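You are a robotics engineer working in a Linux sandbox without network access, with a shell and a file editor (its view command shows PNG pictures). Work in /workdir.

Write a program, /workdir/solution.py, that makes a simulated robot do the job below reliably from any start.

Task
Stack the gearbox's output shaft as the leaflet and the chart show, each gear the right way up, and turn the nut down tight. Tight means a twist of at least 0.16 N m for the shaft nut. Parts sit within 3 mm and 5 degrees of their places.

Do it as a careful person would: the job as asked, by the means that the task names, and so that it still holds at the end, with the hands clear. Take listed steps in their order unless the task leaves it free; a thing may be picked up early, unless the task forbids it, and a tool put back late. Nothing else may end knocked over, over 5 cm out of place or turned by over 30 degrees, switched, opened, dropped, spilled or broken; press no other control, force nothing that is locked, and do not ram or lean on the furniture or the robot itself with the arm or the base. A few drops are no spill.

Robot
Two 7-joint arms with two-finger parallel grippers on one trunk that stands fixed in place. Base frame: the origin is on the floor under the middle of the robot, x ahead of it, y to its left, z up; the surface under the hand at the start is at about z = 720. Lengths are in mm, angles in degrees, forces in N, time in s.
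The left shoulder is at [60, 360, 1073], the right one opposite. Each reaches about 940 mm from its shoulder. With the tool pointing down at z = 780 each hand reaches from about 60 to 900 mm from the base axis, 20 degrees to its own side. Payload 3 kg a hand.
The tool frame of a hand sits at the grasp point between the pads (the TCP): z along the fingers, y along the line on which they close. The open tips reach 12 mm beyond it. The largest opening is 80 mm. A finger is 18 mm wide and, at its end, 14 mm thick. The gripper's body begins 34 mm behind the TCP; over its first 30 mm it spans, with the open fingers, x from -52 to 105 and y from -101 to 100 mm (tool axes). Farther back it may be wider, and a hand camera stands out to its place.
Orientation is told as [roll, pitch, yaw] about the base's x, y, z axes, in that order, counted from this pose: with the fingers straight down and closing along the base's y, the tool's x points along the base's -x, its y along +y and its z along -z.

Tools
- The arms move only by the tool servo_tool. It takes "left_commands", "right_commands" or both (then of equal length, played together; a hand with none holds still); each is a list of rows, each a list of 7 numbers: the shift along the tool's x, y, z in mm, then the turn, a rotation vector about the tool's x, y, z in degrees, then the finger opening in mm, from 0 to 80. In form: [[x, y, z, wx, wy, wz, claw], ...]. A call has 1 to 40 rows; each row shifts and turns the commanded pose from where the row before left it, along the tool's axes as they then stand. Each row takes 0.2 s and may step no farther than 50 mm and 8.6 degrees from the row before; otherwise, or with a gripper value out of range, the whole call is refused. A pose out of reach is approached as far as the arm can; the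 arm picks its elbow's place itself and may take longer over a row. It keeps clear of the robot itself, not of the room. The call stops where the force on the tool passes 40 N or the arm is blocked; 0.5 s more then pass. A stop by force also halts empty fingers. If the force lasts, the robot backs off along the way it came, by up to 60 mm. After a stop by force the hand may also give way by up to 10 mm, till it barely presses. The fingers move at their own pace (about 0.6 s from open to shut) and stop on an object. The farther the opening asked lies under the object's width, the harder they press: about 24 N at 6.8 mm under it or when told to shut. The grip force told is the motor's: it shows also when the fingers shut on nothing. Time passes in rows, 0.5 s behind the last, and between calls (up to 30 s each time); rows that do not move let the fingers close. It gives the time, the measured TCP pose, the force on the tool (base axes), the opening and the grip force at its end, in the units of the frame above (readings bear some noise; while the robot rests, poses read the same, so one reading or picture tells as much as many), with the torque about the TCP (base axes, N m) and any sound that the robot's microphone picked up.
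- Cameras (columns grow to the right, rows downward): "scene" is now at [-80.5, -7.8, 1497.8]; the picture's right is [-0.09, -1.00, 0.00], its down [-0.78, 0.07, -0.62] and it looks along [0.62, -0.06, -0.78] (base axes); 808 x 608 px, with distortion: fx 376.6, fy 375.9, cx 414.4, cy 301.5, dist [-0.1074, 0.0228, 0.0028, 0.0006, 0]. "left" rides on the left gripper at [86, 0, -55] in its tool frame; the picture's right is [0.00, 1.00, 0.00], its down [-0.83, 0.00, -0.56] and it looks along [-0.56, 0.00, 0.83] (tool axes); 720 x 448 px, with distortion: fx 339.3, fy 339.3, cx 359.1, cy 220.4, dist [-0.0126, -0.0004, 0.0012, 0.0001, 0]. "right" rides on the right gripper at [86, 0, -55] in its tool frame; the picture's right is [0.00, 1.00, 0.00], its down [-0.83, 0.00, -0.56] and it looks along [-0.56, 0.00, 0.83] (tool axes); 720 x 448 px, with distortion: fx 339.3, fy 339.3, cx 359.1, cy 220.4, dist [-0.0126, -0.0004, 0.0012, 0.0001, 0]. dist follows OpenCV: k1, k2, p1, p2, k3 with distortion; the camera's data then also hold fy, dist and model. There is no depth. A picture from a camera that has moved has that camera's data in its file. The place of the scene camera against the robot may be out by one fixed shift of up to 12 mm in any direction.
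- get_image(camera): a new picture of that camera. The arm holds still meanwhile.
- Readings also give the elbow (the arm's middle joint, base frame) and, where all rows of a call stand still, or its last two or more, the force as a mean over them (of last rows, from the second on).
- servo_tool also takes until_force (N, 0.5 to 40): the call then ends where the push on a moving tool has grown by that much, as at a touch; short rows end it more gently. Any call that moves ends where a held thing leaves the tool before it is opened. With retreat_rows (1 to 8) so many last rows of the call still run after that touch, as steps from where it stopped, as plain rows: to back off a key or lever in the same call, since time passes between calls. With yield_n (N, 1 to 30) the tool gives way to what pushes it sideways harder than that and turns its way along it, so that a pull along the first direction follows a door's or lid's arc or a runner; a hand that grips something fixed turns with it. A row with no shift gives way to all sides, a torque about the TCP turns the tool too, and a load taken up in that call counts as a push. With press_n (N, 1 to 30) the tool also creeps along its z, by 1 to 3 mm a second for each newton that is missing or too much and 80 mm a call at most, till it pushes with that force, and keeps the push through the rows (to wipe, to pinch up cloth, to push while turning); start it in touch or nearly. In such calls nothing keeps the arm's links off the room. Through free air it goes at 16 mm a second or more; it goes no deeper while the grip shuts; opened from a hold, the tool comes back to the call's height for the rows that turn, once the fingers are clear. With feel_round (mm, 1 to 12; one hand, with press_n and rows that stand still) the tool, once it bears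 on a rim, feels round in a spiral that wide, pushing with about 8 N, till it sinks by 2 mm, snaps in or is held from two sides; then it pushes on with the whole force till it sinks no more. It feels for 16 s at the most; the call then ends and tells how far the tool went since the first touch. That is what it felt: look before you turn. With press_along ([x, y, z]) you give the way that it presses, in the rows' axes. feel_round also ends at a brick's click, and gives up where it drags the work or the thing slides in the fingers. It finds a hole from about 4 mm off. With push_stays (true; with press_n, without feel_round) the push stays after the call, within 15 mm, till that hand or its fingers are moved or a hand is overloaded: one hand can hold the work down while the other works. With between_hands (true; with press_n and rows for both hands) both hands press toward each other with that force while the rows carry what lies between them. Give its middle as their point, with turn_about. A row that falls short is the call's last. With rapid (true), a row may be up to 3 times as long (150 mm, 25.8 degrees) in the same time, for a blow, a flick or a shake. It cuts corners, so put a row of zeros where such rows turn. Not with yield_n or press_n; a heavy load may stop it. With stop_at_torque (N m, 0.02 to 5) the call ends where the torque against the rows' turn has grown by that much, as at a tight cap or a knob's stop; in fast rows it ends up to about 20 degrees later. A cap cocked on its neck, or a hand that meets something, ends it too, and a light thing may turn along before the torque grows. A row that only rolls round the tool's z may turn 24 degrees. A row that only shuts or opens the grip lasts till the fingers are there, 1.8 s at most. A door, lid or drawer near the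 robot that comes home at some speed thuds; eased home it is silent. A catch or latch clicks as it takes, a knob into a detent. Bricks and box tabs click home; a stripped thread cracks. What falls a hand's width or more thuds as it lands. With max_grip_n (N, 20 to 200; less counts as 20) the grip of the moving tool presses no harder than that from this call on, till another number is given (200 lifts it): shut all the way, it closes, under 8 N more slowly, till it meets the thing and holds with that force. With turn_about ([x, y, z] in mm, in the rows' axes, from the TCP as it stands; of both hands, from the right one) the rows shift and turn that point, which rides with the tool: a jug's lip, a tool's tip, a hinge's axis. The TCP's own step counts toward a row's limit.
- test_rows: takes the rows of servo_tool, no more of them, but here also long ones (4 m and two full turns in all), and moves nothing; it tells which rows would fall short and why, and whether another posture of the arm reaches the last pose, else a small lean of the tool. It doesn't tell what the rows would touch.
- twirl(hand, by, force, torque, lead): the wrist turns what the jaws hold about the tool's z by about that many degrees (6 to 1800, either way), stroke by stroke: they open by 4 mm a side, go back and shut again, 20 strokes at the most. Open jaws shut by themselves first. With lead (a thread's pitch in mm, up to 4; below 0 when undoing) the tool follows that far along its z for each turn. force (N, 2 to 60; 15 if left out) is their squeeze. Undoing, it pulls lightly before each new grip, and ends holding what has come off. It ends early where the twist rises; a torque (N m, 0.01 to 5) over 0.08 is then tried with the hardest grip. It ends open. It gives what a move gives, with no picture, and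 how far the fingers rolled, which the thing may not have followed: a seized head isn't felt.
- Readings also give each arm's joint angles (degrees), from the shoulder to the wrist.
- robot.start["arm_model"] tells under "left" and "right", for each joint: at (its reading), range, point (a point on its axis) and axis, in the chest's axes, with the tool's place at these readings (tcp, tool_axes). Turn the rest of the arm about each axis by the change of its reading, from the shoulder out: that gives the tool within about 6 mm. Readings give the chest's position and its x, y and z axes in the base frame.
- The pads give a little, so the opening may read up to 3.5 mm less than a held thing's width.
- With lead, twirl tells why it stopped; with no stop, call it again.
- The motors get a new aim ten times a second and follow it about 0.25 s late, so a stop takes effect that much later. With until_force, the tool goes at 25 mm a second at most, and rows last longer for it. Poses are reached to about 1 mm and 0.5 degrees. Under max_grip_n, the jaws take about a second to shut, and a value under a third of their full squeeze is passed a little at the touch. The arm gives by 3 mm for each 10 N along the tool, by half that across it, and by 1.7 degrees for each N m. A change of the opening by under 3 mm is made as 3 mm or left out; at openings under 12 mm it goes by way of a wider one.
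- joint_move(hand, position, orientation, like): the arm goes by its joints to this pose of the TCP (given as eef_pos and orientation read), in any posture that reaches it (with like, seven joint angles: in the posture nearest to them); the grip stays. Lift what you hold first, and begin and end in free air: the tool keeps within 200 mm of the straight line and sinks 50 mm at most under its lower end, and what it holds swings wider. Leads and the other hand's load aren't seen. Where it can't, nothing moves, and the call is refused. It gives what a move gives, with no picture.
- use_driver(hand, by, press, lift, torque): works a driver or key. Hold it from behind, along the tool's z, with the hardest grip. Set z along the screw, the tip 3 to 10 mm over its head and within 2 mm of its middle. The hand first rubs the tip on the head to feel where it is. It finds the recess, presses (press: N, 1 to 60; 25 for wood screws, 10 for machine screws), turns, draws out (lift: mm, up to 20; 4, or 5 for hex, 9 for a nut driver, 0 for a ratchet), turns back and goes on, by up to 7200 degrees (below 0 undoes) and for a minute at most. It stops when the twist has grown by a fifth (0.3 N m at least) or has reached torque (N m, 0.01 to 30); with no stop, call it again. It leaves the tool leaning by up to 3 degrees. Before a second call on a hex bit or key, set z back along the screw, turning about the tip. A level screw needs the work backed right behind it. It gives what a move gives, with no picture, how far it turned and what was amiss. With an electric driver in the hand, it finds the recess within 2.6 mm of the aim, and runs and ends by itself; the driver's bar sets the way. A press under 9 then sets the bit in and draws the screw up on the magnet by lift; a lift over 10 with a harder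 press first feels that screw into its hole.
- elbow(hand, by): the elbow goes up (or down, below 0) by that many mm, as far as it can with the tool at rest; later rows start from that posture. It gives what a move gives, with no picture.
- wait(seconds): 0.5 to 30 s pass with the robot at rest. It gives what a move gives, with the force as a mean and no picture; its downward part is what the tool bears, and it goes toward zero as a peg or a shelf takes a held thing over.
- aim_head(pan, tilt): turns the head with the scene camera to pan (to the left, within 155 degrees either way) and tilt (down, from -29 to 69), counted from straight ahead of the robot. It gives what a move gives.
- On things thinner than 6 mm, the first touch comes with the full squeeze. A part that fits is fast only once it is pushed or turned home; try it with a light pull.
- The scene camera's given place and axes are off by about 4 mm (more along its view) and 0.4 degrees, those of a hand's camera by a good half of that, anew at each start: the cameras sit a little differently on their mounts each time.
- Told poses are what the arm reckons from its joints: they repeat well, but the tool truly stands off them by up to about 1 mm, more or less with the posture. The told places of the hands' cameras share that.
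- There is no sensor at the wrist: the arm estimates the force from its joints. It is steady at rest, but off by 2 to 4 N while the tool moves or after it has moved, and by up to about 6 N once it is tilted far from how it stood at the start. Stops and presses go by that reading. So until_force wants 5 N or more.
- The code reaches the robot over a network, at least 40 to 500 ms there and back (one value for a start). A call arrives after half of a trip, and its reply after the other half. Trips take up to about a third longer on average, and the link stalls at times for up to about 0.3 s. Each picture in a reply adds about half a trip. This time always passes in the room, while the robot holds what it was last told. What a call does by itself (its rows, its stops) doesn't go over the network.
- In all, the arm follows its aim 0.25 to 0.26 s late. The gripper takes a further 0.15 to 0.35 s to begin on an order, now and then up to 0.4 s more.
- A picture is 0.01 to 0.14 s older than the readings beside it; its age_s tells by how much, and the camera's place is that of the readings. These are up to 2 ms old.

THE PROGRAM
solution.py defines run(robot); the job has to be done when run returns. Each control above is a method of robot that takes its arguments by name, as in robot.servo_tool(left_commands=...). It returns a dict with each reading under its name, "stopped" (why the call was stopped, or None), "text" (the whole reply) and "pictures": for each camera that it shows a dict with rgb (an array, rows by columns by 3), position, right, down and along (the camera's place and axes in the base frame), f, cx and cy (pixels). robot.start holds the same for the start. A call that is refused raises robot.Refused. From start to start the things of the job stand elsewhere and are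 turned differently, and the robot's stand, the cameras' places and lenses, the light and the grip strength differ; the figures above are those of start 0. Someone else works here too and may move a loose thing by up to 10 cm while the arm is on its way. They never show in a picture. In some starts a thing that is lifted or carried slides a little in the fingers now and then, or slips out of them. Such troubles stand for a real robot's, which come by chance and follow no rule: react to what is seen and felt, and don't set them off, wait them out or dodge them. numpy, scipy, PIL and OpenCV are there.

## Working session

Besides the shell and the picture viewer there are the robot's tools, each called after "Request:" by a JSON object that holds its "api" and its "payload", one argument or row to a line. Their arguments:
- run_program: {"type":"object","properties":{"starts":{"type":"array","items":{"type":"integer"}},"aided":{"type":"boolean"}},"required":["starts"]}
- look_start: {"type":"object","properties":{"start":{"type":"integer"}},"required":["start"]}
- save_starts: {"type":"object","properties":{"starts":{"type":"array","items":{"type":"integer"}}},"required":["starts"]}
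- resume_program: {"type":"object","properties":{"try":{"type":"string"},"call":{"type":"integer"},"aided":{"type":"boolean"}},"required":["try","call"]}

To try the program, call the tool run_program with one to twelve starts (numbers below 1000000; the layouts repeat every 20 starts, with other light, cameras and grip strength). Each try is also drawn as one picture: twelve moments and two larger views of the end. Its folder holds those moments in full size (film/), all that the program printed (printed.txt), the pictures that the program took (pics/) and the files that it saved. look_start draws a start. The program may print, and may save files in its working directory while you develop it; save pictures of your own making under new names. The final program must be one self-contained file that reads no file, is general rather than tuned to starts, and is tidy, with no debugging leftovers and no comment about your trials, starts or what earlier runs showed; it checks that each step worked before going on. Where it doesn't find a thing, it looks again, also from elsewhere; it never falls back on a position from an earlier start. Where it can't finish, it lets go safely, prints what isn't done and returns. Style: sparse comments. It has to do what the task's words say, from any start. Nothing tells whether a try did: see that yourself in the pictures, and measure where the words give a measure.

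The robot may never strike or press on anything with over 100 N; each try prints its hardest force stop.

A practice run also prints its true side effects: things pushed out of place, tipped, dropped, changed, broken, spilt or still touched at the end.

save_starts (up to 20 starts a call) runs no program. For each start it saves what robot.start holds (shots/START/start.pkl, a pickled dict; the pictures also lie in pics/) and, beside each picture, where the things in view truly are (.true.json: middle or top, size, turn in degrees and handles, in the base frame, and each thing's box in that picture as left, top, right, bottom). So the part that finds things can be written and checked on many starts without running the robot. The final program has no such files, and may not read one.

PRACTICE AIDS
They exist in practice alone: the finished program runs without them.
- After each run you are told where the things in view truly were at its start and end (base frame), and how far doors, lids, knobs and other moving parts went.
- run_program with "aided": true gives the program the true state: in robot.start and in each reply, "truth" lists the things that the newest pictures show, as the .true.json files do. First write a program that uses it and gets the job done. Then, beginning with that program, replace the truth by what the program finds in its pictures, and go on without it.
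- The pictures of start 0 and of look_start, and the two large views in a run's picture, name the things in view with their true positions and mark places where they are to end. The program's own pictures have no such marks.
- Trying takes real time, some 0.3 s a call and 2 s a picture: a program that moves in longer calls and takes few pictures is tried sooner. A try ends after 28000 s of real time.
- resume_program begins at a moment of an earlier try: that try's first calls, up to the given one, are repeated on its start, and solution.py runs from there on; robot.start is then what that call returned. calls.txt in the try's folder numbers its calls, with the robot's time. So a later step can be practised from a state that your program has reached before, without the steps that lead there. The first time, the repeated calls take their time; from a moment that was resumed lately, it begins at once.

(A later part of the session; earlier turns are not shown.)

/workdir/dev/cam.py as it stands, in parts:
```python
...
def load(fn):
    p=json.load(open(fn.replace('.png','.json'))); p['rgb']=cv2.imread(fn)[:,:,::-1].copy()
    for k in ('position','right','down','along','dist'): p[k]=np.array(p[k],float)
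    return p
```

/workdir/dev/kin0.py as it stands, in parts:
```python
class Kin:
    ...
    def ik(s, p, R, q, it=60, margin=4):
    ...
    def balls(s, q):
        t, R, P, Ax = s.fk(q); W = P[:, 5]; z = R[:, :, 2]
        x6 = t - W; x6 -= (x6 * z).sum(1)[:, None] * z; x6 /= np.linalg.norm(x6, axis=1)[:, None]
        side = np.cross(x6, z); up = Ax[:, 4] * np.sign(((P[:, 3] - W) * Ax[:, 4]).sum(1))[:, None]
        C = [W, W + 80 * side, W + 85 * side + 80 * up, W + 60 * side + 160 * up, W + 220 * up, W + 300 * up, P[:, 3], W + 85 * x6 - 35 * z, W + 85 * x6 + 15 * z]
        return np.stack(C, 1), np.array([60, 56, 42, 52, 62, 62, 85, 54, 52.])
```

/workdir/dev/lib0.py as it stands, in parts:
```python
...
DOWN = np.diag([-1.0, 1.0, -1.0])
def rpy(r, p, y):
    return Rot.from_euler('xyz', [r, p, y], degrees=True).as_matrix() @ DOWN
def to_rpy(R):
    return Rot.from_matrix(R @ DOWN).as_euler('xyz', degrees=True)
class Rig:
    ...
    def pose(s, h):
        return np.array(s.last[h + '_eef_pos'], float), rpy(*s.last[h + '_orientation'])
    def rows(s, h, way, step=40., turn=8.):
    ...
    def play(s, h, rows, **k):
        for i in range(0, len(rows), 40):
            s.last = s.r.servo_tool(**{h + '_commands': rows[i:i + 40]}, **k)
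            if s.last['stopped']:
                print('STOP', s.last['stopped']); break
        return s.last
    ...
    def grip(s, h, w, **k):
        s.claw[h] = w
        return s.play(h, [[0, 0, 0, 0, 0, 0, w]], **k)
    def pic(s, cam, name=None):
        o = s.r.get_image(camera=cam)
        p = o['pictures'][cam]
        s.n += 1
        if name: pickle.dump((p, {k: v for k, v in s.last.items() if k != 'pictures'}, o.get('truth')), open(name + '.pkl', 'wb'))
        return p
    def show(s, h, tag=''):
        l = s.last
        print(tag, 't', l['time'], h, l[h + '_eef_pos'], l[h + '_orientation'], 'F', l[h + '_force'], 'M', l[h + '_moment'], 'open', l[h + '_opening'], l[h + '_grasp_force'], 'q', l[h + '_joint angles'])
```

```bash
cd /workdir/dev; cat > t2.py <<'EOF'
exec(open('lib0.py').read()+open('kin0.py').read())
d=pickle.load(open('../shots/0/start.pkl','rb'))
rng=np.random.default_rng(0)
np.set_printoptions(linewidth=200,suppress=True)
for S in ([545,0],[435,-58],[490,150],[656,58]):
  for h in ('right','left'):
    k=Kin(d['arm_model'][h]); print(S,h)
    for psi in range(0,181,30):
        ps=psi if h=='right' else -psi
        R=rpy(0,75,ps+180)
        q0=rng.uniform(k.lim[:,0],k.lim[:,1],(300,7)); q0[:,:3]*=0.5
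        q,ok,sv=k.ik(np.r_[S,772],R,q0)
        C,r=k.balls(q); low=(C[:,:7,2]-r[:7]).min(1); el=C[:,6]
        mg=np.minimum(q-k.lim[:,0],k.lim[:,1]-q).min(1)
        ok&=(el[:,1]*(1 if h=='left' else -1)>120)&(abs(q[:,0])<100)&(q[:,1]>0)
        sc=np.where(ok,np.minimum(low,800)+np.minimum(mg,20)+100*np.minimum(sv,.3),0); i=sc.argmax()
        if ok.any(): print('  ',ps,ok.sum(),low[i].round(),sv[i].round(2),q[i].round(),el[i].round())
EOF
python3 t2.py
```

```text
[545, 0] right
   0 61 820.0 0.57 [  24.   45.   23.  124. -136.   76.  -22.] [ 299. -217. 1244.]
   60 71 816.0 0.36 [-24.  62.  49. 120. 135.  37. -24.] [ 363. -428. 1175.]
   90 94 844.0 0.55 [ 41.  47. -20. 116. 114.  80.  23.] [ 294. -196. 1231.]
   120 98 838.0 0.43 [11. 55.  9. 96. 67. 78. 31.] [ 356. -288. 1190.]
   150 129 841.0 0.27 [ 42.  78. -39.  62.  83. 123.  28.] [ 334. -182. 1077.]
[545, 0] left
   0 64 850.0 0.48 [  62.   43.  -14.  121. -123.   58.   -9.] [ 206.  127. 1249.]
   -60 86 848.0 0.41 [-13.  52.  39. 122. 137.  45. -14.] [ 353.  374. 1218.]
   -90 94 817.0 0.33 [-31.  71.  57. 116.  65.  25.  24.] [ 364.  464. 1131.]
   -120 120 802.0 0.43 [11. 55.  9. 96. 67. 77. 31.] [ 357.  289. 1190.]
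   -150 126 808.0 0.27 [ 42.  78. -39.  63.  83. 123.  28.] [ 334.  182. 1077.]
[435, -58] right
   0 53 842.0 0.52 [  37.   36.   17.  143. -128.   81.   -9.] [ 245. -192. 1283.]
   30 9 847.0 0.48 [  80.   37.  -27.  149. -158.   71.   17.] [ 142. -120. 1279.]
   60 77 811.0 0.44 [-29.  50.  44. 143. 136.  52. -26.] [ 334. -445. 1230.]
   90 106 850.0 0.52 [  8.  37.  11. 136. 104.  67.   6.] [ 310. -311. 1278.]
   120 118 847.0 0.52 [ 13.  42.   4. 121.  71.  77.  17.] [ 325. -293. 1251.]
   150 117 841.0 0.44 [  4.  52.  17. 103.  37.  86.  27.] [ 356. -314. 1203.]
   180 134 851.0 0.35 [ 56.  71. -41.  78.  54. 126.   0.] [ 283. -125. 1114.]
[435, -58] left
   0 55 846.0 0.56 [  44.   42.   19.  126. -119.   79.  -18.] [ 236.  152. 1253.]
   -30 23 851.0 0.51 [  67.   37.  -10.  134. -151.   64.    1.] [ 173.  129. 1275.]
   -60 50 824.0 0.42 [-25.  70.  54. 130. 150.  43. -47.] [ 372.  433. 1137.]
   -90 98 851.0 0.37 [-10.  53.  43. 125. 106.  41.   0.] [ 354.  354. 1215.]
   -120 103 813.0 0.46 [  4.  51.  28. 114.  68.  59.  25.] [ 348.  304. 1216.]
   -150 106 810.0 0.41 [33. 57. -4. 90. 59. 95. 27.] [ 323.  197. 1177.]
   -180 109 807.0 0.22 [ 33.  72.   2.  59.  36. 115.  29.] [ 332.  180. 1090.]
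[490, 150] right
   0 31 806.0 0.53 [  45.   52.   19.  106. -119.   75.  -29.] [ 251. -131. 1206.]
   30 23 842.0 0.47 [  59.   45.   -4.  114. -150.   55.   -8.] [ 210. -121. 1237.]
   60 33 800.0 0.41 [ -2.  63.  47. 112. 156.  42. -32.] [ 370. -310. 1164.]
   90 76 848.0 0.4 [ 15.  53.  27. 107. 111.  46.  13.] [ 336. -247. 1205.]
   120 106 836.0 0.42 [22. 58. 15. 92. 75. 66. 34.] [ 338. -222. 1175.]
   150 139 831.0 0.23 [ 50.  79. -32.  56.  90. 113.  40.] [ 302. -141. 1065.]
[490, 150] left
   0 97 851.0 0.51 [  39.   33.    0.  146. -140.   75.   -1.] [ 246.  207. 1294.]
   -30 17 805.0 0.44 [-63.  77.  53. 145. 150.  53. -62.] [ 263.  615. 1094.]
   -60 83 840.0 0.5 [ 35.  36. -22. 145. 135.  83.  10.] [ 281.  243. 1283.]
   -90 90 838.0 0.55 [ 10.  38.  -5. 131.  93.  77.  11.] [ 318.  323. 1270.]
   -120 121 807.0 0.47 [-24.  51.  29. 116.  43.  69.  29.] [ 342.  441. 1217.]
   -150 145 843.0 0.42 [ 38.  63. -34.  91.  59. 116.   8.] [ 336.  207. 1158.]
   -180 142 848.0 0.31 [ 29.  65. -17.  74.  29. 119.   5.] [ 350.  223. 1133.]
[656, 58] right
   0 62 817.0 0.44 [  45.   53.   -3.   97. -125.   53.  -23.] [ 276. -148. 1195.]
   60 72 848.0 0.31 [ -6.  65.  41.  94. 129.  30.  -5.] [ 376. -337. 1153.]
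   90 92 833.0 0.36 [-8. 70. 42. 88. 67. 39. 37.] [ 382. -350. 1126.]
   120 124 823.0 0.22 [ 33.  79. -27.  55.  97.  99.  47.] [ 351. -213. 1061.]
[656, 58] left
   0 65 850.0 0.43 [  54.   49.  -20.  110. -135.   48.   -5.] [ 254.  144. 1222.]
   -60 111 850.0 0.36 [-16.  56.  36. 107. 119.  39.   3.] [ 362.  394. 1193.]
   -90 105 802.0 0.48 [ 22.  55. -12.  97. 100.  78.  31.] [ 348.  261. 1190.]
   -120 135 789.0 0.3 [ 29.  74. -31.  67.  92. 108.  38.] [ 363.  239. 1094.]
```

```bash
cd /workdir; cat > dev/lib1.py <<'EOF'
class Rig1(Rig):
    def __init__(s, robot):
        Rig.__init__(s, robot); s.cmd = {h: s.pose(h) for h in ('left', 'right')}; s.rng = np.random.default_rng(0)
    def go(s, h, p, R=None, step=40., turn=8., **k):
        p0, R0 = s.cmd[h]; R = R0 if R is None else R; p = np.array(p, float)
        w = Rot.from_matrix(R0.T @ R).as_rotvec()
        n = int(max(1, np.ceil(np.linalg.norm(p - p0) / step), np.ceil(np.degrees(np.linalg.norm(w)) / turn)))
        dR = Rot.from_rotvec(w / n).as_matrix(); rows = []
        for i in range(n):
            rows.append([*map(float, R0.T @ (p - p0) / n), *map(float, np.degrees(w / n)), float(s.claw[h])]); R0 = R0 @ dR
        s.play(h, rows, **k)
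        s.cmd[h] = s.pose(h) if s.last['stopped'] else (p, R)
        return s.last
    def rel(s, h, d, **k): return s.go(h, s.cmd[h][0] + d, **k)
    def jm(s, h, p, R, like):
        s.last = s.r.joint_move(hand=h, position=[float(v) for v in p], orientation=[float(v) for v in to_rpy(R)], like=[float(v) for v in like]); s.cmd[h] = (np.array(p, float), R)
    def fine(s, h, p, R, tol=0.12, n=40):
        p = np.array(p, float); E = []
        for i in range(n):
            q, Q = s.pose(h); e = q - p; E.append(q - s.cmd[h][0])
            if np.linalg.norm(e[:2]) < tol and np.degrees(np.linalg.norm(Rot.from_matrix(Q @ R.T).as_rotvec()[:2])) < 0.2: break
            s.go(h, p - np.mean(E, 0) + [0, 0, s.rng.uniform(0, 2)], Rot.from_euler('z', s.rng.uniform(-2, 2), degrees=True).as_matrix() @ R)
        print('   fine', i, e.round(2), np.mean(E, 0).round(2), np.std(E, 0).round(2))
def extra(o): return [l for l in o['text'].split('\n') if not l.startswith(('left', 'right', 'chest', 'head', 'time'))]
def near(g): return [(t['name'][:9], t['centre'], t['tilt']) for t in g.last['truth'] if np.hypot(t['centre'][0] - 545, t['centre'][1]) < 60]
EOF
cat > dev/e5.py <<'EOF'
def run(robot):
    g = Rig1(robot); h = 'right'
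    g.go('left', [480, 400, 1050], DOWN)
    psi = 75; R = rpy(0, 76, psi + 180); d = np.array([np.cos(np.radians(psi)), np.sin(np.radians(psi)), 0])
    S = np.array([544.6, 0.8, 0]) - 3 * d
    g.jm(h, S - 150 * d + [0, 0, 1000], R, [10, 45, 10, 120, 118, 62, 6]); g.show(h)
    g.go(h, S - 80 * d + [0, 0, 850]); g.pic(h, 'side0')
    z = 840
    for off in ([0, 0], [0.0, 0.0], [0.3, 0], [0, 0.3], [-0.3, 0], [0, -0.3], [0.6, 0], [0, -0.6], [0,0]):
        zt = max(z + 1, 769)
        g.go(h, S + [0, 0, zt], R, until_force=8); g.grip(h, 0); g.show(h, 'shut')
        g.pic(h)
        for zz in ([-20, -20] if z > 800 else [20, 20]):
            g.rel(h, [0, 0, zz], until_force=25); print(g.last[h + '_eef_pos'], g.last[h + '_force'], near(g))
        c, Q = g.pose(h)
        g.go(h, S + [0, 0, 900 + zt - z], until_force=25)
        g.fine(h, [c[0] + off[0], c[1] + off[1], 900 + zt - z], Q); print(near(g))
        o = g.grip(h, 80); print('DROP', off, extra(o), near(g))
        z = near(g)[0][1][2]
EOF
cat dev/lib0.py dev/lib1.py dev/e5.py > solution.py
```

```text
(no output)
```

Request:
{"api": "resume_program", "payload": {
  "try": "004_start0",
  "call": 33,
  "aided": true
}}

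```text
start 0: the program ran to its end; ended at 560 s after 427 calls; force stops 357, the hardest at 77 N; side effects: none; picture: runs/006_start0/film.png
truly, at the start (base frame, mm): large ball bearing middle [391.0, 72.0, 728.0], turned -147.0 degrees; thrust washer middle [691.0, -267.0, 735.0], turned -72.0 degrees; needle bearing middle [446.0, -93.0, 734.0], turned 102.0 degrees; first gear middle [536.0, -305.0, 734.0], turned -171.0 degrees; brass synchro ring middle [697.0, 224.0, 737.0], turned -80.0 degrees; synchro hub middle [605.0, 115.0, 728.0], turned 155.0 degrees; shift sleeve middle [542.0, -439.0, 730.0], turned 165.0 degrees; brass synchro ring middle [681.0, 317.0, 737.0], turned -80.0 degrees; needle bearing middle [572.0, -88.0, 734.0], turned -71.0 degrees; second gear middle [507.0, 319.0, 734.0], turned -106.0 degrees; thrust washer middle [666.0, 406.0, 735.0], turned -80.0 degrees; third gear middle [496.0, 150.0, 731.0], turned -14.0 degrees; spacer ring middle [702.0, -361.0, 726.0], turned 92.0 degrees; fourth gear middle [645.0, -78.0, 730.0], turned -106.0 degrees; small ball bearing middle [373.0, -357.0, 727.0], turned 100.0 degrees; nut washer middle [664.0, -186.0, 734.0], turned -72.0 degrees
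truly, at the end (base frame, mm): large ball bearing middle [545.0, 0.0, 777.0], turned -150.0 degrees; thrust washer middle [691.0, -267.0, 735.0], turned -72.0 degrees; needle bearing middle [446.0, -93.0, 734.0], turned 102.0 degrees; first gear middle [536.0, -305.0, 734.0], turned -171.0 degrees; brass synchro ring middle [697.0, 224.0, 737.0], turned -80.0 degrees; synchro hub middle [605.0, 115.0, 728.0], turned 155.0 degrees; shift sleeve middle [542.0, -439.0, 730.0], turned 165.0 degrees; brass synchro ring middle [681.0, 317.0, 737.0], turned -80.0 degrees; needle bearing middle [572.0, -88.0, 734.0], turned -71.0 degrees; second gear middle [507.0, 319.0, 734.0], turned -106.0 degrees; thrust washer middle [666.0, 406.0, 735.0], turned -80.0 degrees; third gear middle [496.0, 150.0, 731.0], turned -14.0 degrees; spacer ring middle [702.0, -361.0, 726.0], turned 92.0 degrees; fourth gear middle [645.0, -78.0, 730.0], turned -106.0 degrees; small ball bearing middle [373.0, -357.0, 727.0], turned 100.0 degrees; nut washer middle [664.0, -186.0, 734.0], turned -72.0 degrees
 in row 2 (right hand): the force on the tool passed its limit at 66 N (the readings are from after the stop); the commanded pose is now the measured one
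STOP stopped in row 2 (right hand): the force on the tool passed its limit at 47 N (the readings are from after the stop); the commanded pose is now the measured one
STOP stopped in row 2 (right hand): the force on the tool passed its limit at 53 N (the readings are from after the stop); the commanded pose is now the measured one
STOP stopped in row 2 (right hand): the force on the tool passed its limit at 59 N (the readings are from after the stop); the commanded pose is now the measured one
STOP stopped in row 2 (right hand): the force on the tool passed its limit at 54 N (the readings are from after the stop); the commanded pose is now the measured one
STOP stopped in row 2 (right hand): the force on the tool passed its limit at 52 N (the readings are from after the stop); the commanded pose is now the measured one
STOP stopped in row 2 (right hand): the force on the tool passed its limit at 56 N (the readings are from after the stop); the commanded pose is now the measured one
STOP stopped in row 2 (right hand): the force on the tool passed its limit at 58 N (the readings are from after the stop); the commanded pose is now the measured one
STOP stopped in row 2 (right hand): the force on the tool passed its limit at 61 N (the readings are from after the stop); the commanded pose is now the measured one
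STOP stopped in row 1 (right hand): the force on the tool passed its limit at 46 N (the readings are from after the stop); the commanded pose is now the measured one
STOP stopped in row 1 (right hand): the force on the tool passed its limit at 47 N (the readings are from after the stop); the commanded pose is now the measured one
STOP stopped in row 1 (right hand): the force on the tool passed its limit at 51 N (the readings are from after the stop); the commanded pose is now the measured one
STOP stopped in row 1 (right hand): the force on the tool passed its limit at 46 N (the readings are from after the stop); the commanded pose is now the measured one
STOP stopped in row 1 (right hand): the force on the tool passed its limit at 57 N (the readings are from after the stop); the commanded pose is now the measured one
   fine 39 [  1.2  -2.  -32. ] [0. 0. 0.] [0. 0. 0.]
[('large bal', [545.0, 0.0, 777.0], 2)]
DROP [0, 0] ['stops so far: 357, the hardest at 77 N'] [('large bal', [545.0, 0.0, 777.0], 2)]
```

```bash
cd /workdir; cut -c1-300 runs/006_start0/printed.txt | head -48
```

```text
 t 52.9 right [505.0, -146.6, 999.6] [0.0, 75.9, -105.2] F [-1.3, 0.6, -0.7] M [-0.08, -0.36, -0.4] open 80.1 0.2 q [10.8, -2.4, -2.7, 148.4, 101.4, 65.3, 34.4]
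shut t 60.9 right [543.9, -2.2, 841.6] [0.4, 75.9, -104.7] F [-1.5, -1.6, 2.0] M [0.31, -0.26, -0.29] open 61.2 23.8 q [15.8, 31.8, 9.3, 126.7, 121.5, 59.3, 16.2]
[544.2, -1.6, 827.5] [-1.9, -1.1, 15.7] [('large bal', [545.0, 0.0, 829.0], 1)]
[544.4, -1.5, 807.7] [-2.9, -1.2, 16.6] [('large bal', [545.0, 0.0, 809.0], 1)]
STOP stopped in row 2 (right hand): the held thing left the tool; the commanded pose is now the measured one
STOP stopped in row 2 (right hand): the force on the tool passed its limit at 55 N (the readings are from after the stop); the commanded pose is now the measured one
STOP stopped in row 2 (right hand): the force on the tool passed its limit at 57 N (the readings are from after the stop); the commanded pose is now the measured one
STOP stopped in row 2 (right hand): the force on the tool passed its limit at 49 N (the readings are from after the stop); the commanded pose is now the measured one
STOP stopped in row 2 (right hand): the force on the tool passed its limit at 52 N (the readings are from after the stop); the commanded pose is now the measured one
STOP stopped in row 2 (right hand): the force on the tool passed its limit at 50 N (the readings are from after the stop); the commanded pose is now the measured one
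STOP stopped in row 2 (right hand): the force on the tool passed its limit at 47 N (the readings are from after the stop); the commanded pose is now the measured one
STOP stopped in row 2 (right hand): the force on the tool passed its limit at 48 N (the readings are from after the stop); the commanded pose is now the measured one
STOP stopped in row 2 (right hand): the force on the tool passed its limit at 58 N (the readings are from after the stop); the commanded pose is now the measured one
STOP stopped in row 2 (right hand): the force on the tool passed its limit at 57 N (the readings are from after the stop); the commanded pose is now the measured one
STOP stopped in row 2 (right hand): the force on the tool passed its limit at 52 N (the readings are from after the stop); the commanded pose is now the measured one
STOP stopped in row 2 (right hand): the force on the tool passed its limit at 49 N (the readings are from after the stop); the commanded pose is now the measured one
STOP stopped in row 2 (right hand): the force on the tool passed its limit at 46 N (the readings are from after the stop); the commanded pose is now the measured one
STOP stopped in row 2 (right hand): the force on the tool passed its limit at 48 N (the readings are from after the stop); the commanded pose is now the measured one
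STOP stopped in row 2 (right hand): the force on the tool passed its limit at 48 N (the readings are from after the stop); the commanded pose is now the measured one
STOP stopped in row 2 (right hand): the force on the tool passed its limit at 47 N (the readings are from after the stop); the commanded pose is now the measured one
STOP stopped in row 2 (right hand): the force on the tool passed its limit at 54 N (the readings are from after the stop); the commanded pose is now the measured one
STOP stopped in row 1 (right hand): the force on the tool passed its limit at 47 N (the readings are from after the stop); the commanded pose is now the measured one
STOP stopped in row 1 (right hand): the force on the tool passed its limit at 48 N (the readings are from after the stop); the commanded pose is now the measured one
STOP stopped in row 1 (right hand): the force on the tool passed its limit at 62 N (the readings are from after the stop); the commanded pose is now the measured one
STOP stopped in row 1 (right hand): the force on the tool passed its limit at 60 N (the readings are from after the stop); the commanded pose is now the measured one
STOP stopped in row 1 (right hand): the force on the tool passed its limit at 53 N (the readings are from after the stop); the commanded pose is now the measured one
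STOP stopped in row 1 (right hand): the force on the tool passed its limit at 68 N (the readings are from after the stop); the commanded pose is now the measured one
STOP stopped in row 1 (right hand): the force on the tool passed its limit at 67 N (the readings are from after the stop); the commanded pose is now the measured one
STOP stopped in row 1 (right hand): the force on the tool passed its limit at 53 N (the readings are from after the stop); the commanded pose is now the measured one
STOP stopped in row 1 (right hand): the force on the tool passed its limit at 50 N (the readings are from after the stop); the commanded pose is now the measured one
STOP stopped in row 1 (right hand): the force on the tool passed its limit at 46 N (the readings are from after the stop); the commanded pose is now the measured one
STOP stopped in row 1 (right hand): the force on the tool passed its limit at 53 N (the readings are from after the stop); the commanded pose is now the measured one
STOP stopped in row 1 (right hand): the force on the tool passed its limit at 51 N (the readings are from after the stop); the commanded pose is now the measured one
STOP stopped in row 1 (right hand): the force on the tool passed its limit at 48 N (the readings are from after the stop); the commanded pose is now the measured one
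STOP stopped in row 1 (right hand): the force on the tool passed its limit at 43 N (the readings are from after the stop); the commanded pose is now the measured one
STOP stopped in row 1 (right hand): the force on the tool passed its limit at 45 N (the readings are from after the stop); the commanded pose is now the measured one
STOP stopped in row 1 (right hand): the force on the tool passed its limit at 44 N (the readings are from after the stop); the commanded pose is now the measured one
STOP stopped in row 1 (right hand): the force on the tool passed its limit at 44 N (the readings are from after the stop); the commanded pose is now the measured one
STOP stopped in row 1 (right hand): the force on the tool passed its limit at 43 N (the readings are from after the stop); the commanded pose is now the measured one
STOP stopped in row 1 (right hand): the force on the tool passed its limit at 42 N (the readings are from after the stop); the commanded pose is now the measured one
STOP stopped in row 1 (right hand): the force on the tool passed its limit at 42 N (the readings are from after the stop); the commanded pose is now the measured one
STOP stopped in row 1 (right hand): the force on the tool passed its limit at 42 N (the readings are from after the stop); the commanded pose is now the measured one
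   fine 39 [ -0.6  -1.9 -11.4] [-0.03 -0.1  -0.68] [0.12 0.42 2.96]
[('large bal', [545.0, 0.0, 817.0], 2)]
DROP [0, 0] ['stops so far: 37, the hardest at 68 N'] [('large bal', [545.0, 0.0, 817.0], 2)]
shut t 119.9 right [543.5, -2.2, 818.3] [0.6, 76.0, -104.3] F [2.2, -0.5, -1.1] M [0.1, -0.25, 0.01] open 61.2 24.3 q [11.4, 36.0, 13.3, 124.8, 120.6, 58.4, 13.1]
[544.1, -1.7, 805.2] [-3.3, -3.0, 17.1] [('large bal', [545.0, 0.0, 804.0], 2)]
[544.1, -1.8, 785.0] [-3.4, -2.0, 16.2] [('large bal', [545.0, 0.0, 784.0], 2)]
```

```bash
cd /workdir; sed -i "s/print('STOP', s.last\['stopped'\]); break/print('STOP', s.last['stopped'][:90])\n                if 'passed its limit' in s.last['stopped'] and not k.get('until_force'): raise RuntimeError('force')\n                break/" dev/lib0.py; cat > dev/e6.py <<'EOF'
def press(g, name, half, seat):
    h = 'right'
    z = [t for t in g.last['truth'] if t['name'] == name and np.hypot(t['centre'][0] - 545, t['centre'][1]) < 20]
    z = max(t['centre'][2] for t in z)
    if z < seat + half + 1.5: return
    if g.cmd['left'][0][1] < 300: g.go('left', [480, 400, 1050], DOWN)
    psi = 75; R = rpy(0, 72, psi + 180); d = np.array([np.cos(np.radians(psi)), np.sin(np.radians(psi)), 0])
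    S = np.array([544.6, 0.8, 0]) - 8 * d
    g.go(h, S - 150 * d + [0, 0, 1050])
    g.jm(h, S - 150 * d + [0, 0, 1000], R, [10, 45, 10, 120, 118, 62, 6])
    g.claw[h] = 34 if name not in ('first gear', 'shift sleeve') else 42
    g.go(h, S - 70 * d + [0, 0, z + half + 25]); g.pic(h, name[:6] + '_hang')
    g.go(h, S + [0, 0, z + half + 25], until_force=8)
    zt = seat + 2 * half + 12.3
    for i in range(20):
        g.rel(h, [0, 0, -10], until_force=30); print('   push', g.last[h + '_eef_pos'], g.last[h + '_orientation'], g.last[h + '_force'], near(g)[-1])
        if g.last['stopped'] or g.last[h + '_force'][2] > 28 or g.cmd[h][0][2] < zt - 5 or near(g)[-1][1][2] < seat + half + 0.6: break
    g.rel(h, [0, 0, 20]); g.rel(h, -80 * d); g.pic(h, name[:6] + '_pushed')
    g.go(h, S - 150 * d + [0, 0, 1000])
    g.jm(h, [480, -300, 1050], DOWN, [2.3, -10, 0.2, 125.9, 0.2, 60, 2.5])
def run(robot):
    g = Rig1(robot)
    S = {'right': np.array([544.6, 1.0]), 'left': np.array([545.3, 0.0])}
    like = {'right': [18.2, 14.8, 19.9, 111.0, -5.9, 55.2, 40.9], 'left': [22.6, 13.4, 14.5, 112.4, -4.0, 54.7, 39.1]}
    park = {'left': [480, 400, 1050], 'right': [480, -400, 1050]}
    g.go('left', park['left'], DOWN)
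    press(g, 'large ball bearing', 8, 746)
    jobs = [('thrust washer', 'right', (691, -267), 52, [(18, 746), (108, 739)], 2, 762),
            ('needle bearing', 'right', (446, -93), 36, [(-20, 748), (60, 748)], 14.5, 766),
            ('first gear', 'right', (536, -305), 50, [(90, 754), (0, 754)], 14.5, 766),
            ('brass synchro ring', 'left', (697, 224), 59, [(10, 746), (-80, 740)], 3.5, 787),
            ('synchro hub', 'left', (605, 115), 56, [(-160, 735), (-80, 735)], 8, 795),
            ('shift sleeve', 'right', (542, -439), 70, [(90, 734), (0, 734)], 10, 793)]
    for nm, h, xy, D, gr, half, seat in jobs:
        o = 'left' if h == 'right' else 'right'
        if abs(g.cmd[o][0][1]) < 250: g.go(o, park[o], DOWN)
        R = rpy(0, 0, gr[0][0]); g.claw[h] = min(80, D + 14)
        g.go(h, [*xy, 1000], R)
        for k, (yaw, z) in enumerate(gr):
            R = rpy(0, 0, yaw)
            g.go(h, [*xy, 775], R); g.go(h, [*xy, z], R, step=10)
            g.grip(h, 0)
            if k == 0:
                xy = g.pose(h)[0][:2]
                g.grip(h, min(80, D + 14)); g.go(h, [*xy, 775], R)
        dx = (xy - g.pose(h)[0][:2]) @ R[:2, 0]
        g.go(h, [*xy, 1030], R)
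        g.jm(h, [*S[h], 1020], DOWN, like[h])
        g.go(h, [*S[h], 990], DOWN); g.pic(h, nm[:6] + '_hover')
        g.go(h, [*S[h], 903], DOWN, until_force=8); g.fine(h, [S[h][0] + dx, S[h][1], 903], DOWN, 0.2); g.pic(h, nm[:6] + '_down')
        o = g.grip(h, 80); print('DROP', nm, extra(o), near(g))
        g.go(h, [*S[h], 990], DOWN); g.pic(h, nm[:6] + '_after'); g.rel(h, [0, 0, 20])
        press(g, nm, half, seat)
EOF
cat dev/lib0.py dev/lib1.py dev/e6.py > solution.py
```

```text
(no output)
```

Request:
{"api": "resume_program", "payload": {
  "try": "004_start0",
  "call": 33,
  "aided": true
}}

```text
start 0: the program ran to its end; ended at 416 s after 238 calls; force stops 0; side effects: none; picture: runs/007_start0/film.png
truly, at the start (base frame, mm): large ball bearing middle [391.0, 72.0, 728.0], turned -147.0 degrees; thrust washer middle [691.0, -267.0, 735.0], turned -72.0 degrees; needle bearing middle [446.0, -93.0, 734.0], turned 102.0 degrees; first gear middle [536.0, -305.0, 734.0], turned -171.0 degrees; brass synchro ring middle [697.0, 224.0, 737.0], turned -80.0 degrees; synchro hub middle [605.0, 115.0, 728.0], turned 155.0 degrees; shift sleeve middle [542.0, -439.0, 730.0], turned 165.0 degrees; brass synchro ring middle [681.0, 317.0, 737.0], turned -80.0 degrees; needle bearing middle [572.0, -88.0, 734.0], turned -71.0 degrees; second gear middle [507.0, 319.0, 734.0], turned -106.0 degrees; thrust washer middle [666.0, 406.0, 735.0], turned -80.0 degrees; third gear middle [496.0, 150.0, 731.0], turned -14.0 degrees; spacer ring middle [702.0, -361.0, 726.0], turned 92.0 degrees; fourth gear middle [645.0, -78.0, 730.0], turned -106.0 degrees; small ball bearing middle [373.0, -357.0, 727.0], turned 100.0 degrees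; nut washer middle [664.0, -186.0, 734.0], turned -72.0 degrees
truly, at the end (base frame, mm): large ball bearing middle [545.0, 0.0, 756.0], turned -149.0 degrees; first gear middle [545.0, 0.0, 782.0], turned -172.0 degrees; brass synchro ring middle [545.0, -1.0, 793.0], turned -2.0 degrees; synchro hub middle [545.0, 0.0, 805.0], turned -123.0 degrees; shift sleeve middle [544.0, 0.0, 804.0], turned 165.0 degrees; brass synchro ring middle [681.0, 319.0, 737.0], turned -80.0 degrees; needle bearing middle [572.0, -88.0, 734.0], turned -71.0 degrees; second gear middle [507.0, 319.0, 734.0], turned -106.0 degrees; thrust washer middle [665.0, 408.0, 735.0], turned -80.0 degrees; third gear middle [496.0, 150.0, 731.0], turned -14.0 degrees; spacer ring middle [702.0, -361.0, 726.0], turned 92.0 degrees; fourth gear middle [645.0, -78.0, 730.0], turned -106.0 degrees; small ball bearing middle [373.0, -357.0, 727.0], turned 100.0 degrees; nut washer middle [664.0, -186.0, 734.0], turned -72.0 degrees; shaft nut middle [441.0, -295.0, 726.0], turned -37.0 degrees; ribbed board middle [678.0, -229.0, 726.0], turned -72.0 degrees
 -1.0, 0.7] ('needle be', [545.0, 0.0, 820.0], 1)
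   push [543.1, -6.1, 844.9] [0.3, 72.6, -104.9] [-1.4, 0.7, 12.3] ('needle be', [545.0, 0.0, 820.0], 2)
   push [544.9, -5.2, 842.7] [-1.9, 73.4, -106.8] [-2.5, -0.9, 31.0] ('needle be', [545.0, 0.0, 819.0], 2)
   fine 6 [0.  0.  1.3] [ 0.2  -0.4  -0.26] [0.29 0.08 0.26]
DROP first gear [] [('large bal', [545.0, 0.0, 782.0], 1), ('thrust wa', [545.0, 0.0, 792.0], 1), ('needle be', [545.0, 0.0, 809.0], 1), ('first gea', [546.0, 0.0, 808.0], 1)]
   push [542.0, -7.0, 837.5] [-0.6, 71.8, -105.6] [-0.9, 0.1, -0.5] ('first gea', [546.0, 0.0, 808.0], 1)
   push [543.8, -6.1, 832.2] [1.0, 72.5, -104.0] [-2.0, 0.6, 8.7] ('first gea', [546.0, 0.0, 807.0], 1)
   push [543.3, -6.4, 822.0] [0.6, 72.5, -104.3] [-1.7, 0.4, 10.4] ('first gea', [546.0, 0.0, 797.0], 2)
   push [543.5, -5.8, 811.9] [0.8, 72.5, -104.2] [-1.6, 0.2, 9.5] ('first gea', [546.0, 0.0, 787.0], 2)
   push [544.6, -5.2, 807.0] [0.4, 73.0, -104.6] [-1.9, -1.4, 21.4] ('first gea', [546.0, 0.0, 782.0], 0)
   fine 10 [-0.04  0.    1.6 ] [ 0.05  0.14 -0.01] [0.33 0.17 0.21]
DROP brass synchro ring [] [('large bal', [545.0, 0.0, 756.0], 0), ('thrust wa', [545.0, -1.0, 766.0], 0), ('needle be', [545.0, 0.0, 782.0], 0), ('first gea', [546.0, 0.0, 782.0], 0), ('brass syn', [546.0, -1.0, 793.0], 0)]
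   push [542.7, -6.9, 812.4] [0.2, 71.8, -104.8] [-0.7, -0.4, 0.0] ('brass syn', [546.0, -1.0, 793.0], 0)
   push [543.5, -6.4, 807.4] [-0.1, 72.6, -105.1] [-0.5, 0.2, 14.7] ('brass syn', [546.0, -1.0, 793.0], 0)
   push [545.0, -5.5, 807.2] [-0.2, 73.5, -105.0] [-3.5, -2.2, 38.7] ('brass syn', [546.0, -1.0, 792.0], 0)
   fine 1 [-0.1 -0.1  0.5] [ 0.15 -0.35 -0.29] [0.05 0.05 0.19]
DROP synchro hub ['heard: thud'] [('large bal', [545.0, 0.0, 756.0], 0), ('thrust wa', [545.0, 0.0, 766.0], 0), ('needle be', [545.0, 0.0, 782.0], 0), ('first gea', [545.0, 0.0, 782.0], 0), ('brass syn', [545.0, -1.0, 793.0], 0), ('synchro h', [545.0, 0.0, 805.0], 0)]
   push [542.1, -7.1, 827.5] [-0.3, 72.0, -105.2] [-0.4, 0.6, 0.7] ('synchro h', [545.0, 0.0, 805.0], 0)
   push [543.8, -5.5, 823.7] [0.0, 72.6, -104.8] [-1.7, -0.2, 14.5] ('synchro h', [545.0, 0.0, 805.0], 0)
   fine 1 [0.1 0.1 0.8] [-0.45  0.05  0.  ] [0.05 0.05 0.1 ]
DROP shift sleeve [] [('thrust wa', [545.0, 0.0, 766.0], 0), ('needle be', [545.0, 0.0, 782.0], 0), ('first gea', [545.0, 0.0, 782.0], 0), ('brass syn', [545.0, -1.0, 793.0], 0), ('synchro h', [545.0, 0.0, 805.0], 0), ('shift sle', [544.0, 0.0, 804.0], 0)]
```

```bash
cd /workdir; cut -c1-300 runs/007_start0/printed.txt | head -40
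```

```text
   push [542.3, -6.8, 863.1] [-0.2, 71.9, -105.3] [-1.4, 0.0, 0.1] ('large bal', [545.0, 0.0, 840.0], 1)
   push [543.7, -6.0, 858.9] [0.3, 72.5, -104.8] [-1.7, -0.2, 10.6] ('large bal', [545.0, 0.0, 840.0], 1)
   push [544.6, -5.4, 857.2] [0.8, 73.4, -104.3] [-3.8, -0.8, 35.5] ('large bal', [545.0, 0.0, 839.0], 4)
   fine 17 [ 0.04 -0.1   0.  ] [-0.23 -0.04 -0.03] [0.19 0.31 0.21]
DROP thrust washer [] [('large bal', [545.0, 0.0, 836.0], 3), ('thrust wa', [545.0, 0.0, 846.0], 3)]
   push [542.7, -7.2, 863.2] [0.6, 72.0, -104.3] [0.1, -0.8, -0.8] ('thrust wa', [545.0, 0.0, 846.0], 3)
   push [543.8, -5.9, 858.2] [0.9, 72.5, -104.0] [-1.5, -0.6, 9.5] ('thrust wa', [545.0, 0.0, 846.0], 3)
   push [544.2, -5.2, 851.9] [0.7, 73.0, -104.2] [-1.7, 1.9, 18.3] ('thrust wa', [545.0, 0.0, 840.0], 3)
   push [544.5, -4.9, 842.8] [0.7, 73.2, -104.1] [-0.8, 1.2, 21.9] ('thrust wa', [545.0, 0.0, 831.0], 3)
   push [545.0, -4.6, 833.0] [0.9, 73.1, -104.0] [-0.6, 0.7, 22.6] ('thrust wa', [545.0, 0.0, 821.0], 3)
   push [544.4, -4.8, 822.9] [0.8, 73.2, -104.1] [-1.1, 1.6, 22.7] ('thrust wa', [545.0, 0.0, 811.0], 3)
   push [545.3, -3.4, 815.5] [0.9, 73.4, -103.9] [0.0, 1.6, 28.2] ('thrust wa', [545.0, 0.0, 803.0], 3)
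   fine 3 [-0.18  0.    1.6 ] [ 0.   -0.12  0.27] [0.12 0.05 0.16]
DROP needle bearing [] [('large bal', [545.0, 0.0, 793.0], 3), ('thrust wa', [545.0, 0.0, 803.0], 3), ('needle be', [545.0, 0.0, 820.0], 1)]
   push [542.3, -7.1, 849.6] [-0.2, 72.0, -105.4] [-1.1, -1.0, 0.7] ('needle be', [545.0, 0.0, 820.0], 1)
   push [543.1, -6.1, 844.9] [0.3, 72.6, -104.9] [-1.4, 0.7, 12.3] ('needle be', [545.0, 0.0, 820.0], 2)
   push [544.9, -5.2, 842.7] [-1.9, 73.4, -106.8] [-2.5, -0.9, 31.0] ('needle be', [545.0, 0.0, 819.0], 2)
   fine 6 [0.  0.  1.3] [ 0.2  -0.4  -0.26] [0.29 0.08 0.26]
DROP first gear [] [('large bal', [545.0, 0.0, 782.0], 1), ('thrust wa', [545.0, 0.0, 792.0], 1), ('needle be', [545.0, 0.0, 809.0], 1), ('first gea', [546.0, 0.0, 808.0], 1)]
   push [542.0, -7.0, 837.5] [-0.6, 71.8, -105.6] [-0.9, 0.1, -0.5] ('first gea', [546.0, 0.0, 808.0], 1)
   push [543.8, -6.1, 832.2] [1.0, 72.5, -104.0] [-2.0, 0.6, 8.7] ('first gea', [546.0, 0.0, 807.0], 1)
   push [543.3, -6.4, 822.0] [0.6, 72.5, -104.3] [-1.7, 0.4, 10.4] ('first gea', [546.0, 0.0, 797.0], 2)
   push [543.5, -5.8, 811.9] [0.8, 72.5, -104.2] [-1.6, 0.2, 9.5] ('first gea', [546.0, 0.0, 787.0], 2)
   push [544.6, -5.2, 807.0] [0.4, 73.0, -104.6] [-1.9, -1.4, 21.4] ('first gea', [546.0, 0.0, 782.0], 0)
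   fine 10 [-0.04  0.    1.6 ] [ 0.05  0.14 -0.01] [0.33 0.17 0.21]
DROP brass synchro ring [] [('large bal', [545.0, 0.0, 756.0], 0), ('thrust wa', [545.0, -1.0, 766.0], 0), ('needle be', [545.0, 0.0, 782.0], 0), ('first gea', [546.0, 0.0, 782.0], 0), ('brass syn', [546.0, -1.0, 793.0], 0)]
   push [542.7, -6.9, 812.4] [0.2, 71.8, -104.8] [-0.7, -0.4, 0.0] ('brass syn', [546.0, -1.0, 793.0], 0)
   push [543.5, -6.4, 807.4] [-0.1, 72.6, -105.1] [-0.5, 0.2, 14.7] ('brass syn', [546.0, -1.0, 793.0], 0)
   push [545.0, -5.5, 807.2] [-0.2, 73.5, -105.0] [-3.5, -2.2, 38.7] ('brass syn', [546.0, -1.0, 792.0], 0)
   fine 1 [-0.1 -0.1  0.5] [ 0.15 -0.35 -0.29] [0.05 0.05 0.19]
DROP synchro hub ['heard: thud'] [('large bal', [545.0, 0.0, 756.0], 0), ('thrust wa', [545.0, 0.0, 766.0], 0), ('needle be', [545.0, 0.0, 782.0], 0), ('first gea', [545.0, 0.0, 782.0], 0), ('brass syn', [545.0, -1.0, 793.0], 0), ('synchro h', [545.0, 0.0, 805.0], 0)]
   push [542.1, -7.1, 827.5] [-0.3, 72.0, -105.2] [-0.4, 0.6, 0.7] ('synchro h', [545.0, 0.0, 805.0], 0)
   push [543.8, -5.5, 823.7] [0.0, 72.6, -104.8] [-1.7, -0.2, 14.5] ('synchro h', [545.0, 0.0, 805.0], 0)
   fine 1 [0.1 0.1 0.8] [-0.45  0.05  0.  ] [0.05 0.05 0.1 ]
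DROP shift sleeve [] [('thrust wa', [545.0, 0.0, 766.0], 0), ('needle be', [545.0, 0.0, 782.0], 0), ('first gea', [545.0, 0.0, 782.0], 0), ('brass syn', [545.0, -1.0, 793.0], 0), ('synchro h', [545.0, 0.0, 805.0], 0), ('shift sle', [544.0, 0.0, 804.0], 0)]
```

```bash
cd /workdir; tail -1 runs/007_start0/calls.txt; cat > dev/e7.py <<'EOF'
def run(robot):
    g = Rig1(robot)
    S = {'right': np.array([544.6, 1.0]), 'left': np.array([545.3, 0.0])}
    like = {'right': [18.2, 14.8, 19.9, 111.0, -5.9, 55.2, 40.9], 'left': [22.6, 13.4, 14.5, 112.4, -4.0, 54.7, 39.1]}
    park = {'left': [480, 400, 1050], 'right': [480, -400, 1050]}
    jobs = [('ring2', 'left', (681, 319), 59, [(10, 747), (-80, 741)], 903),
            ('needle2', 'right', (572, -88), 36, [(142, 748)], 903),
            ('gear2', 'left', (507, 319), 50, [(90, 755), (0, 755)], 903),
            ('washer2', 'left', (665, 408), 52, [(10, 746.5), (-80, 740)], 903),
            ('gear3', 'left', (496, 150), 44, [(-130, 747), (-50, 747)], 903),
            ('spacer', 'right', (702, -361), 36, [(110, 735), (45, 735)], 903),
            ('gear4', 'right', (645, -78), 40, [(170, 746)], 907),
            ('small', 'right', (373, -357), 50, [(90, 735), (0, 735)], 912),
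            ('nutw', 'right', (664, -186), 36, [(108, 744)], 928),
            ('nut', 'right', (441, -295), 28, [(23, 736), (-37, 736)], 940)]
    for nm, h, xy, D, gr, zr in jobs:
        o = 'left' if h == 'right' else 'right'
        if abs(g.cmd[o][0][1]) < 250: g.go(o, park[o], DOWN)
        R = rpy(0, 0, gr[0][0]); g.claw[h] = min(80, D + 14)
        g.go(h, [*xy, 1000], R)
        g.go(h, [*xy, 810], R, step=20); g.pic(h, nm + '_pre')
        for k, (yaw, z) in enumerate(gr):
            R = rpy(0, 0, yaw)
            g.go(h, [*xy, 775], R); g.go(h, [*xy, z], R, step=10)
            g.grip(h, 0); print(nm, g.last[h + '_opening'])
            if k < len(gr) - 1:
                xy = g.pose(h)[0][:2]
                g.grip(h, min(80, D + 14)); g.go(h, [*xy, 775], R)
        dx = (xy - g.pose(h)[0][:2]) @ R[:2, 0]
        g.pic(h, nm + '_shut')
        g.go(h, [*xy, 1030], R)
        g.jm(h, [*S[h], 1020], DOWN, like[h])
        g.go(h, [*S[h], 990], DOWN); g.pic(h, nm + '_hover')
        P = [S[h][0] + dx, S[h][1]]
        if nm == 'nut':
            print([t for t in g.last['truth'] if 'nut' in t['name'] or 'board' in t['name']])
            g.go(h, [*P, 958], DOWN); g.fine(h, [*P, 958], DOWN, 0.2)
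            g.rel(h, [0, 0, -20], step=1.5, until_force=5); g.show(h); print(near(g)[-1]); g.pic(h, nm + '_down')
            for i in range(8):
                g.last = robot.twirl(hand=h, by=360 if i < 2 else 900, lead=1.5, torque=0.25); g.show(h); print(extra(g.last), g.last['stopped'], [t for t in g.last['truth'] if 'shaft nut' in t['name']])
                g.pic(h, f'twirl{i}')
            g.cmd[h] = g.pose(h); g.grip(h, 60); g.rel(h, [0, 0, 60]); g.pic(h, 'nut_after')
            break
        g.go(h, [*P, zr + 15], DOWN, until_force=8)
        g.go(h, [*P, zr], DOWN, step=2, until_force=8 if nm != 'small' else 20); g.show(h)
        if zr < 905 and not g.last['stopped']: g.fine(h, [*P, zr], DOWN, 0.2)
        g.pic(h, nm + '_down')
        o = g.grip(h, 80); print('DROP', nm, extra(o), sorted(near(g), key=lambda t: t[1][2])[-2:])
        if nm == 'small':
            g.go(h, [*S[h], 950], DOWN); g.grip(h, 28)
            g.go(h, [*S[h], 915], DOWN, step=2, until_force=30); g.show(h); print(near(g)[-1]); g.rel(h, [0, 0, 20]); g.claw[h] = 80
        g.go(h, [*S[h], 990], DOWN); g.pic(h, nm + '_after')
        g.go(h, [S[h][0] - 50, S[h][1], 960], DOWN); g.pic(h, nm + '_side'); g.rel(h, [0, 0, 50])
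EOF
cat dev/lib0.py dev/lib1.py dev/e7.py > solution.py
```

```text
271 415.6 s servo_tool
```

Request:
{"api": "resume_program", "payload": {
  "try": "007_start0",
  "call": 271,
  "aided": true
}}

```text
start 0: the program ran to its end; ended at 995 s after 302 calls; force stops 3, the hardest at 53 N; side effects: none; picture: runs/008_start0/film.png
truly, at the start (base frame, mm): large ball bearing middle [391.0, 72.0, 728.0], turned -147.0 degrees; thrust washer middle [691.0, -267.0, 735.0], turned -72.0 degrees; needle bearing middle [446.0, -93.0, 734.0], turned 102.0 degrees; first gear middle [536.0, -305.0, 734.0], turned -171.0 degrees; brass synchro ring middle [697.0, 224.0, 737.0], turned -80.0 degrees; synchro hub middle [605.0, 115.0, 728.0], turned 155.0 degrees; shift sleeve middle [542.0, -439.0, 730.0], turned 165.0 degrees; brass synchro ring middle [681.0, 317.0, 737.0], turned -80.0 degrees; needle bearing middle [572.0, -88.0, 734.0], turned -71.0 degrees; second gear middle [507.0, 319.0, 734.0], turned -106.0 degrees; thrust washer middle [666.0, 406.0, 735.0], turned -80.0 degrees; third gear middle [496.0, 150.0, 731.0], turned -14.0 degrees; spacer ring middle [702.0, -361.0, 726.0], turned 92.0 degrees; fourth gear middle [645.0, -78.0, 730.0], turned -106.0 degrees; small ball bearing middle [373.0, -357.0, 727.0], turned 100.0 degrees; nut washer middle [664.0, -186.0, 734.0], turned -72.0 degrees
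truly, at the end (base frame, mm): large ball bearing middle [545.0, 0.0, 756.0], turned -150.0 degrees; first gear middle [545.0, -1.0, 782.0], turned -173.0 degrees; brass synchro ring middle [545.0, 0.0, 793.0], turned 3.0 degrees; shift sleeve middle [546.0, -1.0, 813.0], turned 157.0 degrees; second gear middle [546.0, 0.0, 838.0], turned -111.0 degrees; third gear middle [545.0, 0.0, 867.0], turned 32.0 degrees; spacer ring middle [545.0, 0.0, 883.0], turned 38.0 degrees; fourth gear middle [545.0, 0.0, 899.0], turned 74.0 degrees; small ball bearing middle [545.0, 0.0, 916.0], turned -147.0 degrees; nut washer middle [545.0, 0.0, 924.0], turned 105.0 degrees; shaft nut middle [545.0, 0.0, 932.0], turned -177.0 degrees; ribbed board middle [678.0, -229.0, 726.0], turned -72.0 degrees; ribbed board middle [681.0, 317.0, 726.0], turned -80.0 degrees; section chart middle [880.0, -227.0, 853.0], turned -96.0 degrees
0], 'yaw': -128.0, 'tilt': 0, 'foot_top_z': [926.0, 939.0]}]
 t 940.5 right [544.6, 0.4, 949.1] [0.2, 0.3, 6.2] F [-0.8, -1.5, -1.6] M [0.05, -0.43, 0.01] open 41.3 0.0 q [24.2, 18.1, 13.0, 113.8, -5.0, 48.8, 33.7]
['stops so far: 3, the hardest at 53 N', 'fingers rolled: 2.0', 'strokes: 2', 'stopped: the twist at the wrist rose to the torque asked for'] the twist at the wrist rose to the torque asked for [{'name': 'shaft nut', 'centre': [545.0, 0.0, 933.0], 'size': [27.0, 31.0, 13.0], 'yaw': -144.0, 'tilt': 0, 'foot_top_z': [926.0, 939.0]}]
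 t 953.4 right [544.4, 0.5, 949.0] [0.2, 0.3, -5.7] F [0.4, 0.0, 0.2] M [0.05, -0.08, 0.02] open 41.3 0.0 q [25.7, 18.0, 11.5, 113.9, -4.2, 48.7, 45.2]
['stops so far: 3, the hardest at 53 N', 'fingers rolled: 2.0', 'strokes: 2', 'stopped: the twist at the wrist rose to the torque asked for'] the twist at the wrist rose to the torque asked for [{'name': 'shaft nut', 'centre': [545.0, 0.0, 933.0], 'size': [27.0, 31.0, 13.0], 'yaw': -156.0, 'tilt': 0, 'foot_top_z': [926.0, 939.0]}]
 t 966.1 right [544.5, 0.5, 948.9] [0.2, 0.3, -14.7] F [0.1, -1.1, -2.0] M [-0.01, -0.25, -0.06] open 41.3 0.0 q [26.8, 17.9, 10.3, 113.9, -3.7, 48.6, 53.7]
['stops so far: 3, the hardest at 53 N', 'fingers rolled: 2.0', 'strokes: 2', 'stopped: the twist at the wrist rose to the torque asked for'] the twist at the wrist rose to the torque asked for [{'name': 'shaft nut', 'centre': [545.0, 0.0, 932.0], 'size': [27.0, 31.0, 13.0], 'yaw': -165.0, 'tilt': 0, 'foot_top_z': [926.0, 939.0]}]
 t 978.9 right [544.9, 0.4, 948.8] [0.2, 0.3, -21.3] F [-0.4, -0.4, 0.4] M [-0.12, -0.16, 0.03] open 41.3 0.0 q [27.6, 17.9, 9.4, 113.9, -3.4, 48.5, 60.1]
['stops so far: 3, the hardest at 53 N', 'fingers rolled: 2.0', 'strokes: 2', 'stopped: the twist at the wrist rose to the torque asked for'] the twist at the wrist rose to the torque asked for [{'name': 'shaft nut', 'centre': [545.0, 0.0, 932.0], 'size': [27.0, 31.0, 13.0], 'yaw': -172.0, 'tilt': 0, 'foot_top_z': [926.0, 939.0]}]
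 t 991.8 right [544.9, 0.4, 948.8] [0.2, 0.3, -26.6] F [-1.2, -1.5, 0.0] M [-0.02, -0.16, -0.01] open 41.3 0.0 q [28.2, 17.8, 8.8, 113.9, -3.1, 48.5, 65.2]
['stops so far: 3, the hardest at 53 N', 'fingers rolled: 2.0', 'strokes: 2', 'stopped: the twist at the wrist rose to the torque asked for'] the twist at the wrist rose to the torque asked for [{'name': 'shaft nut', 'centre': [545.0, 0.0, 932.0], 'size': [27.0, 31.0, 13.0], 'yaw': -177.0, 'tilt': 0, 'foot_top_z': [926.0, 939.0]}]
```

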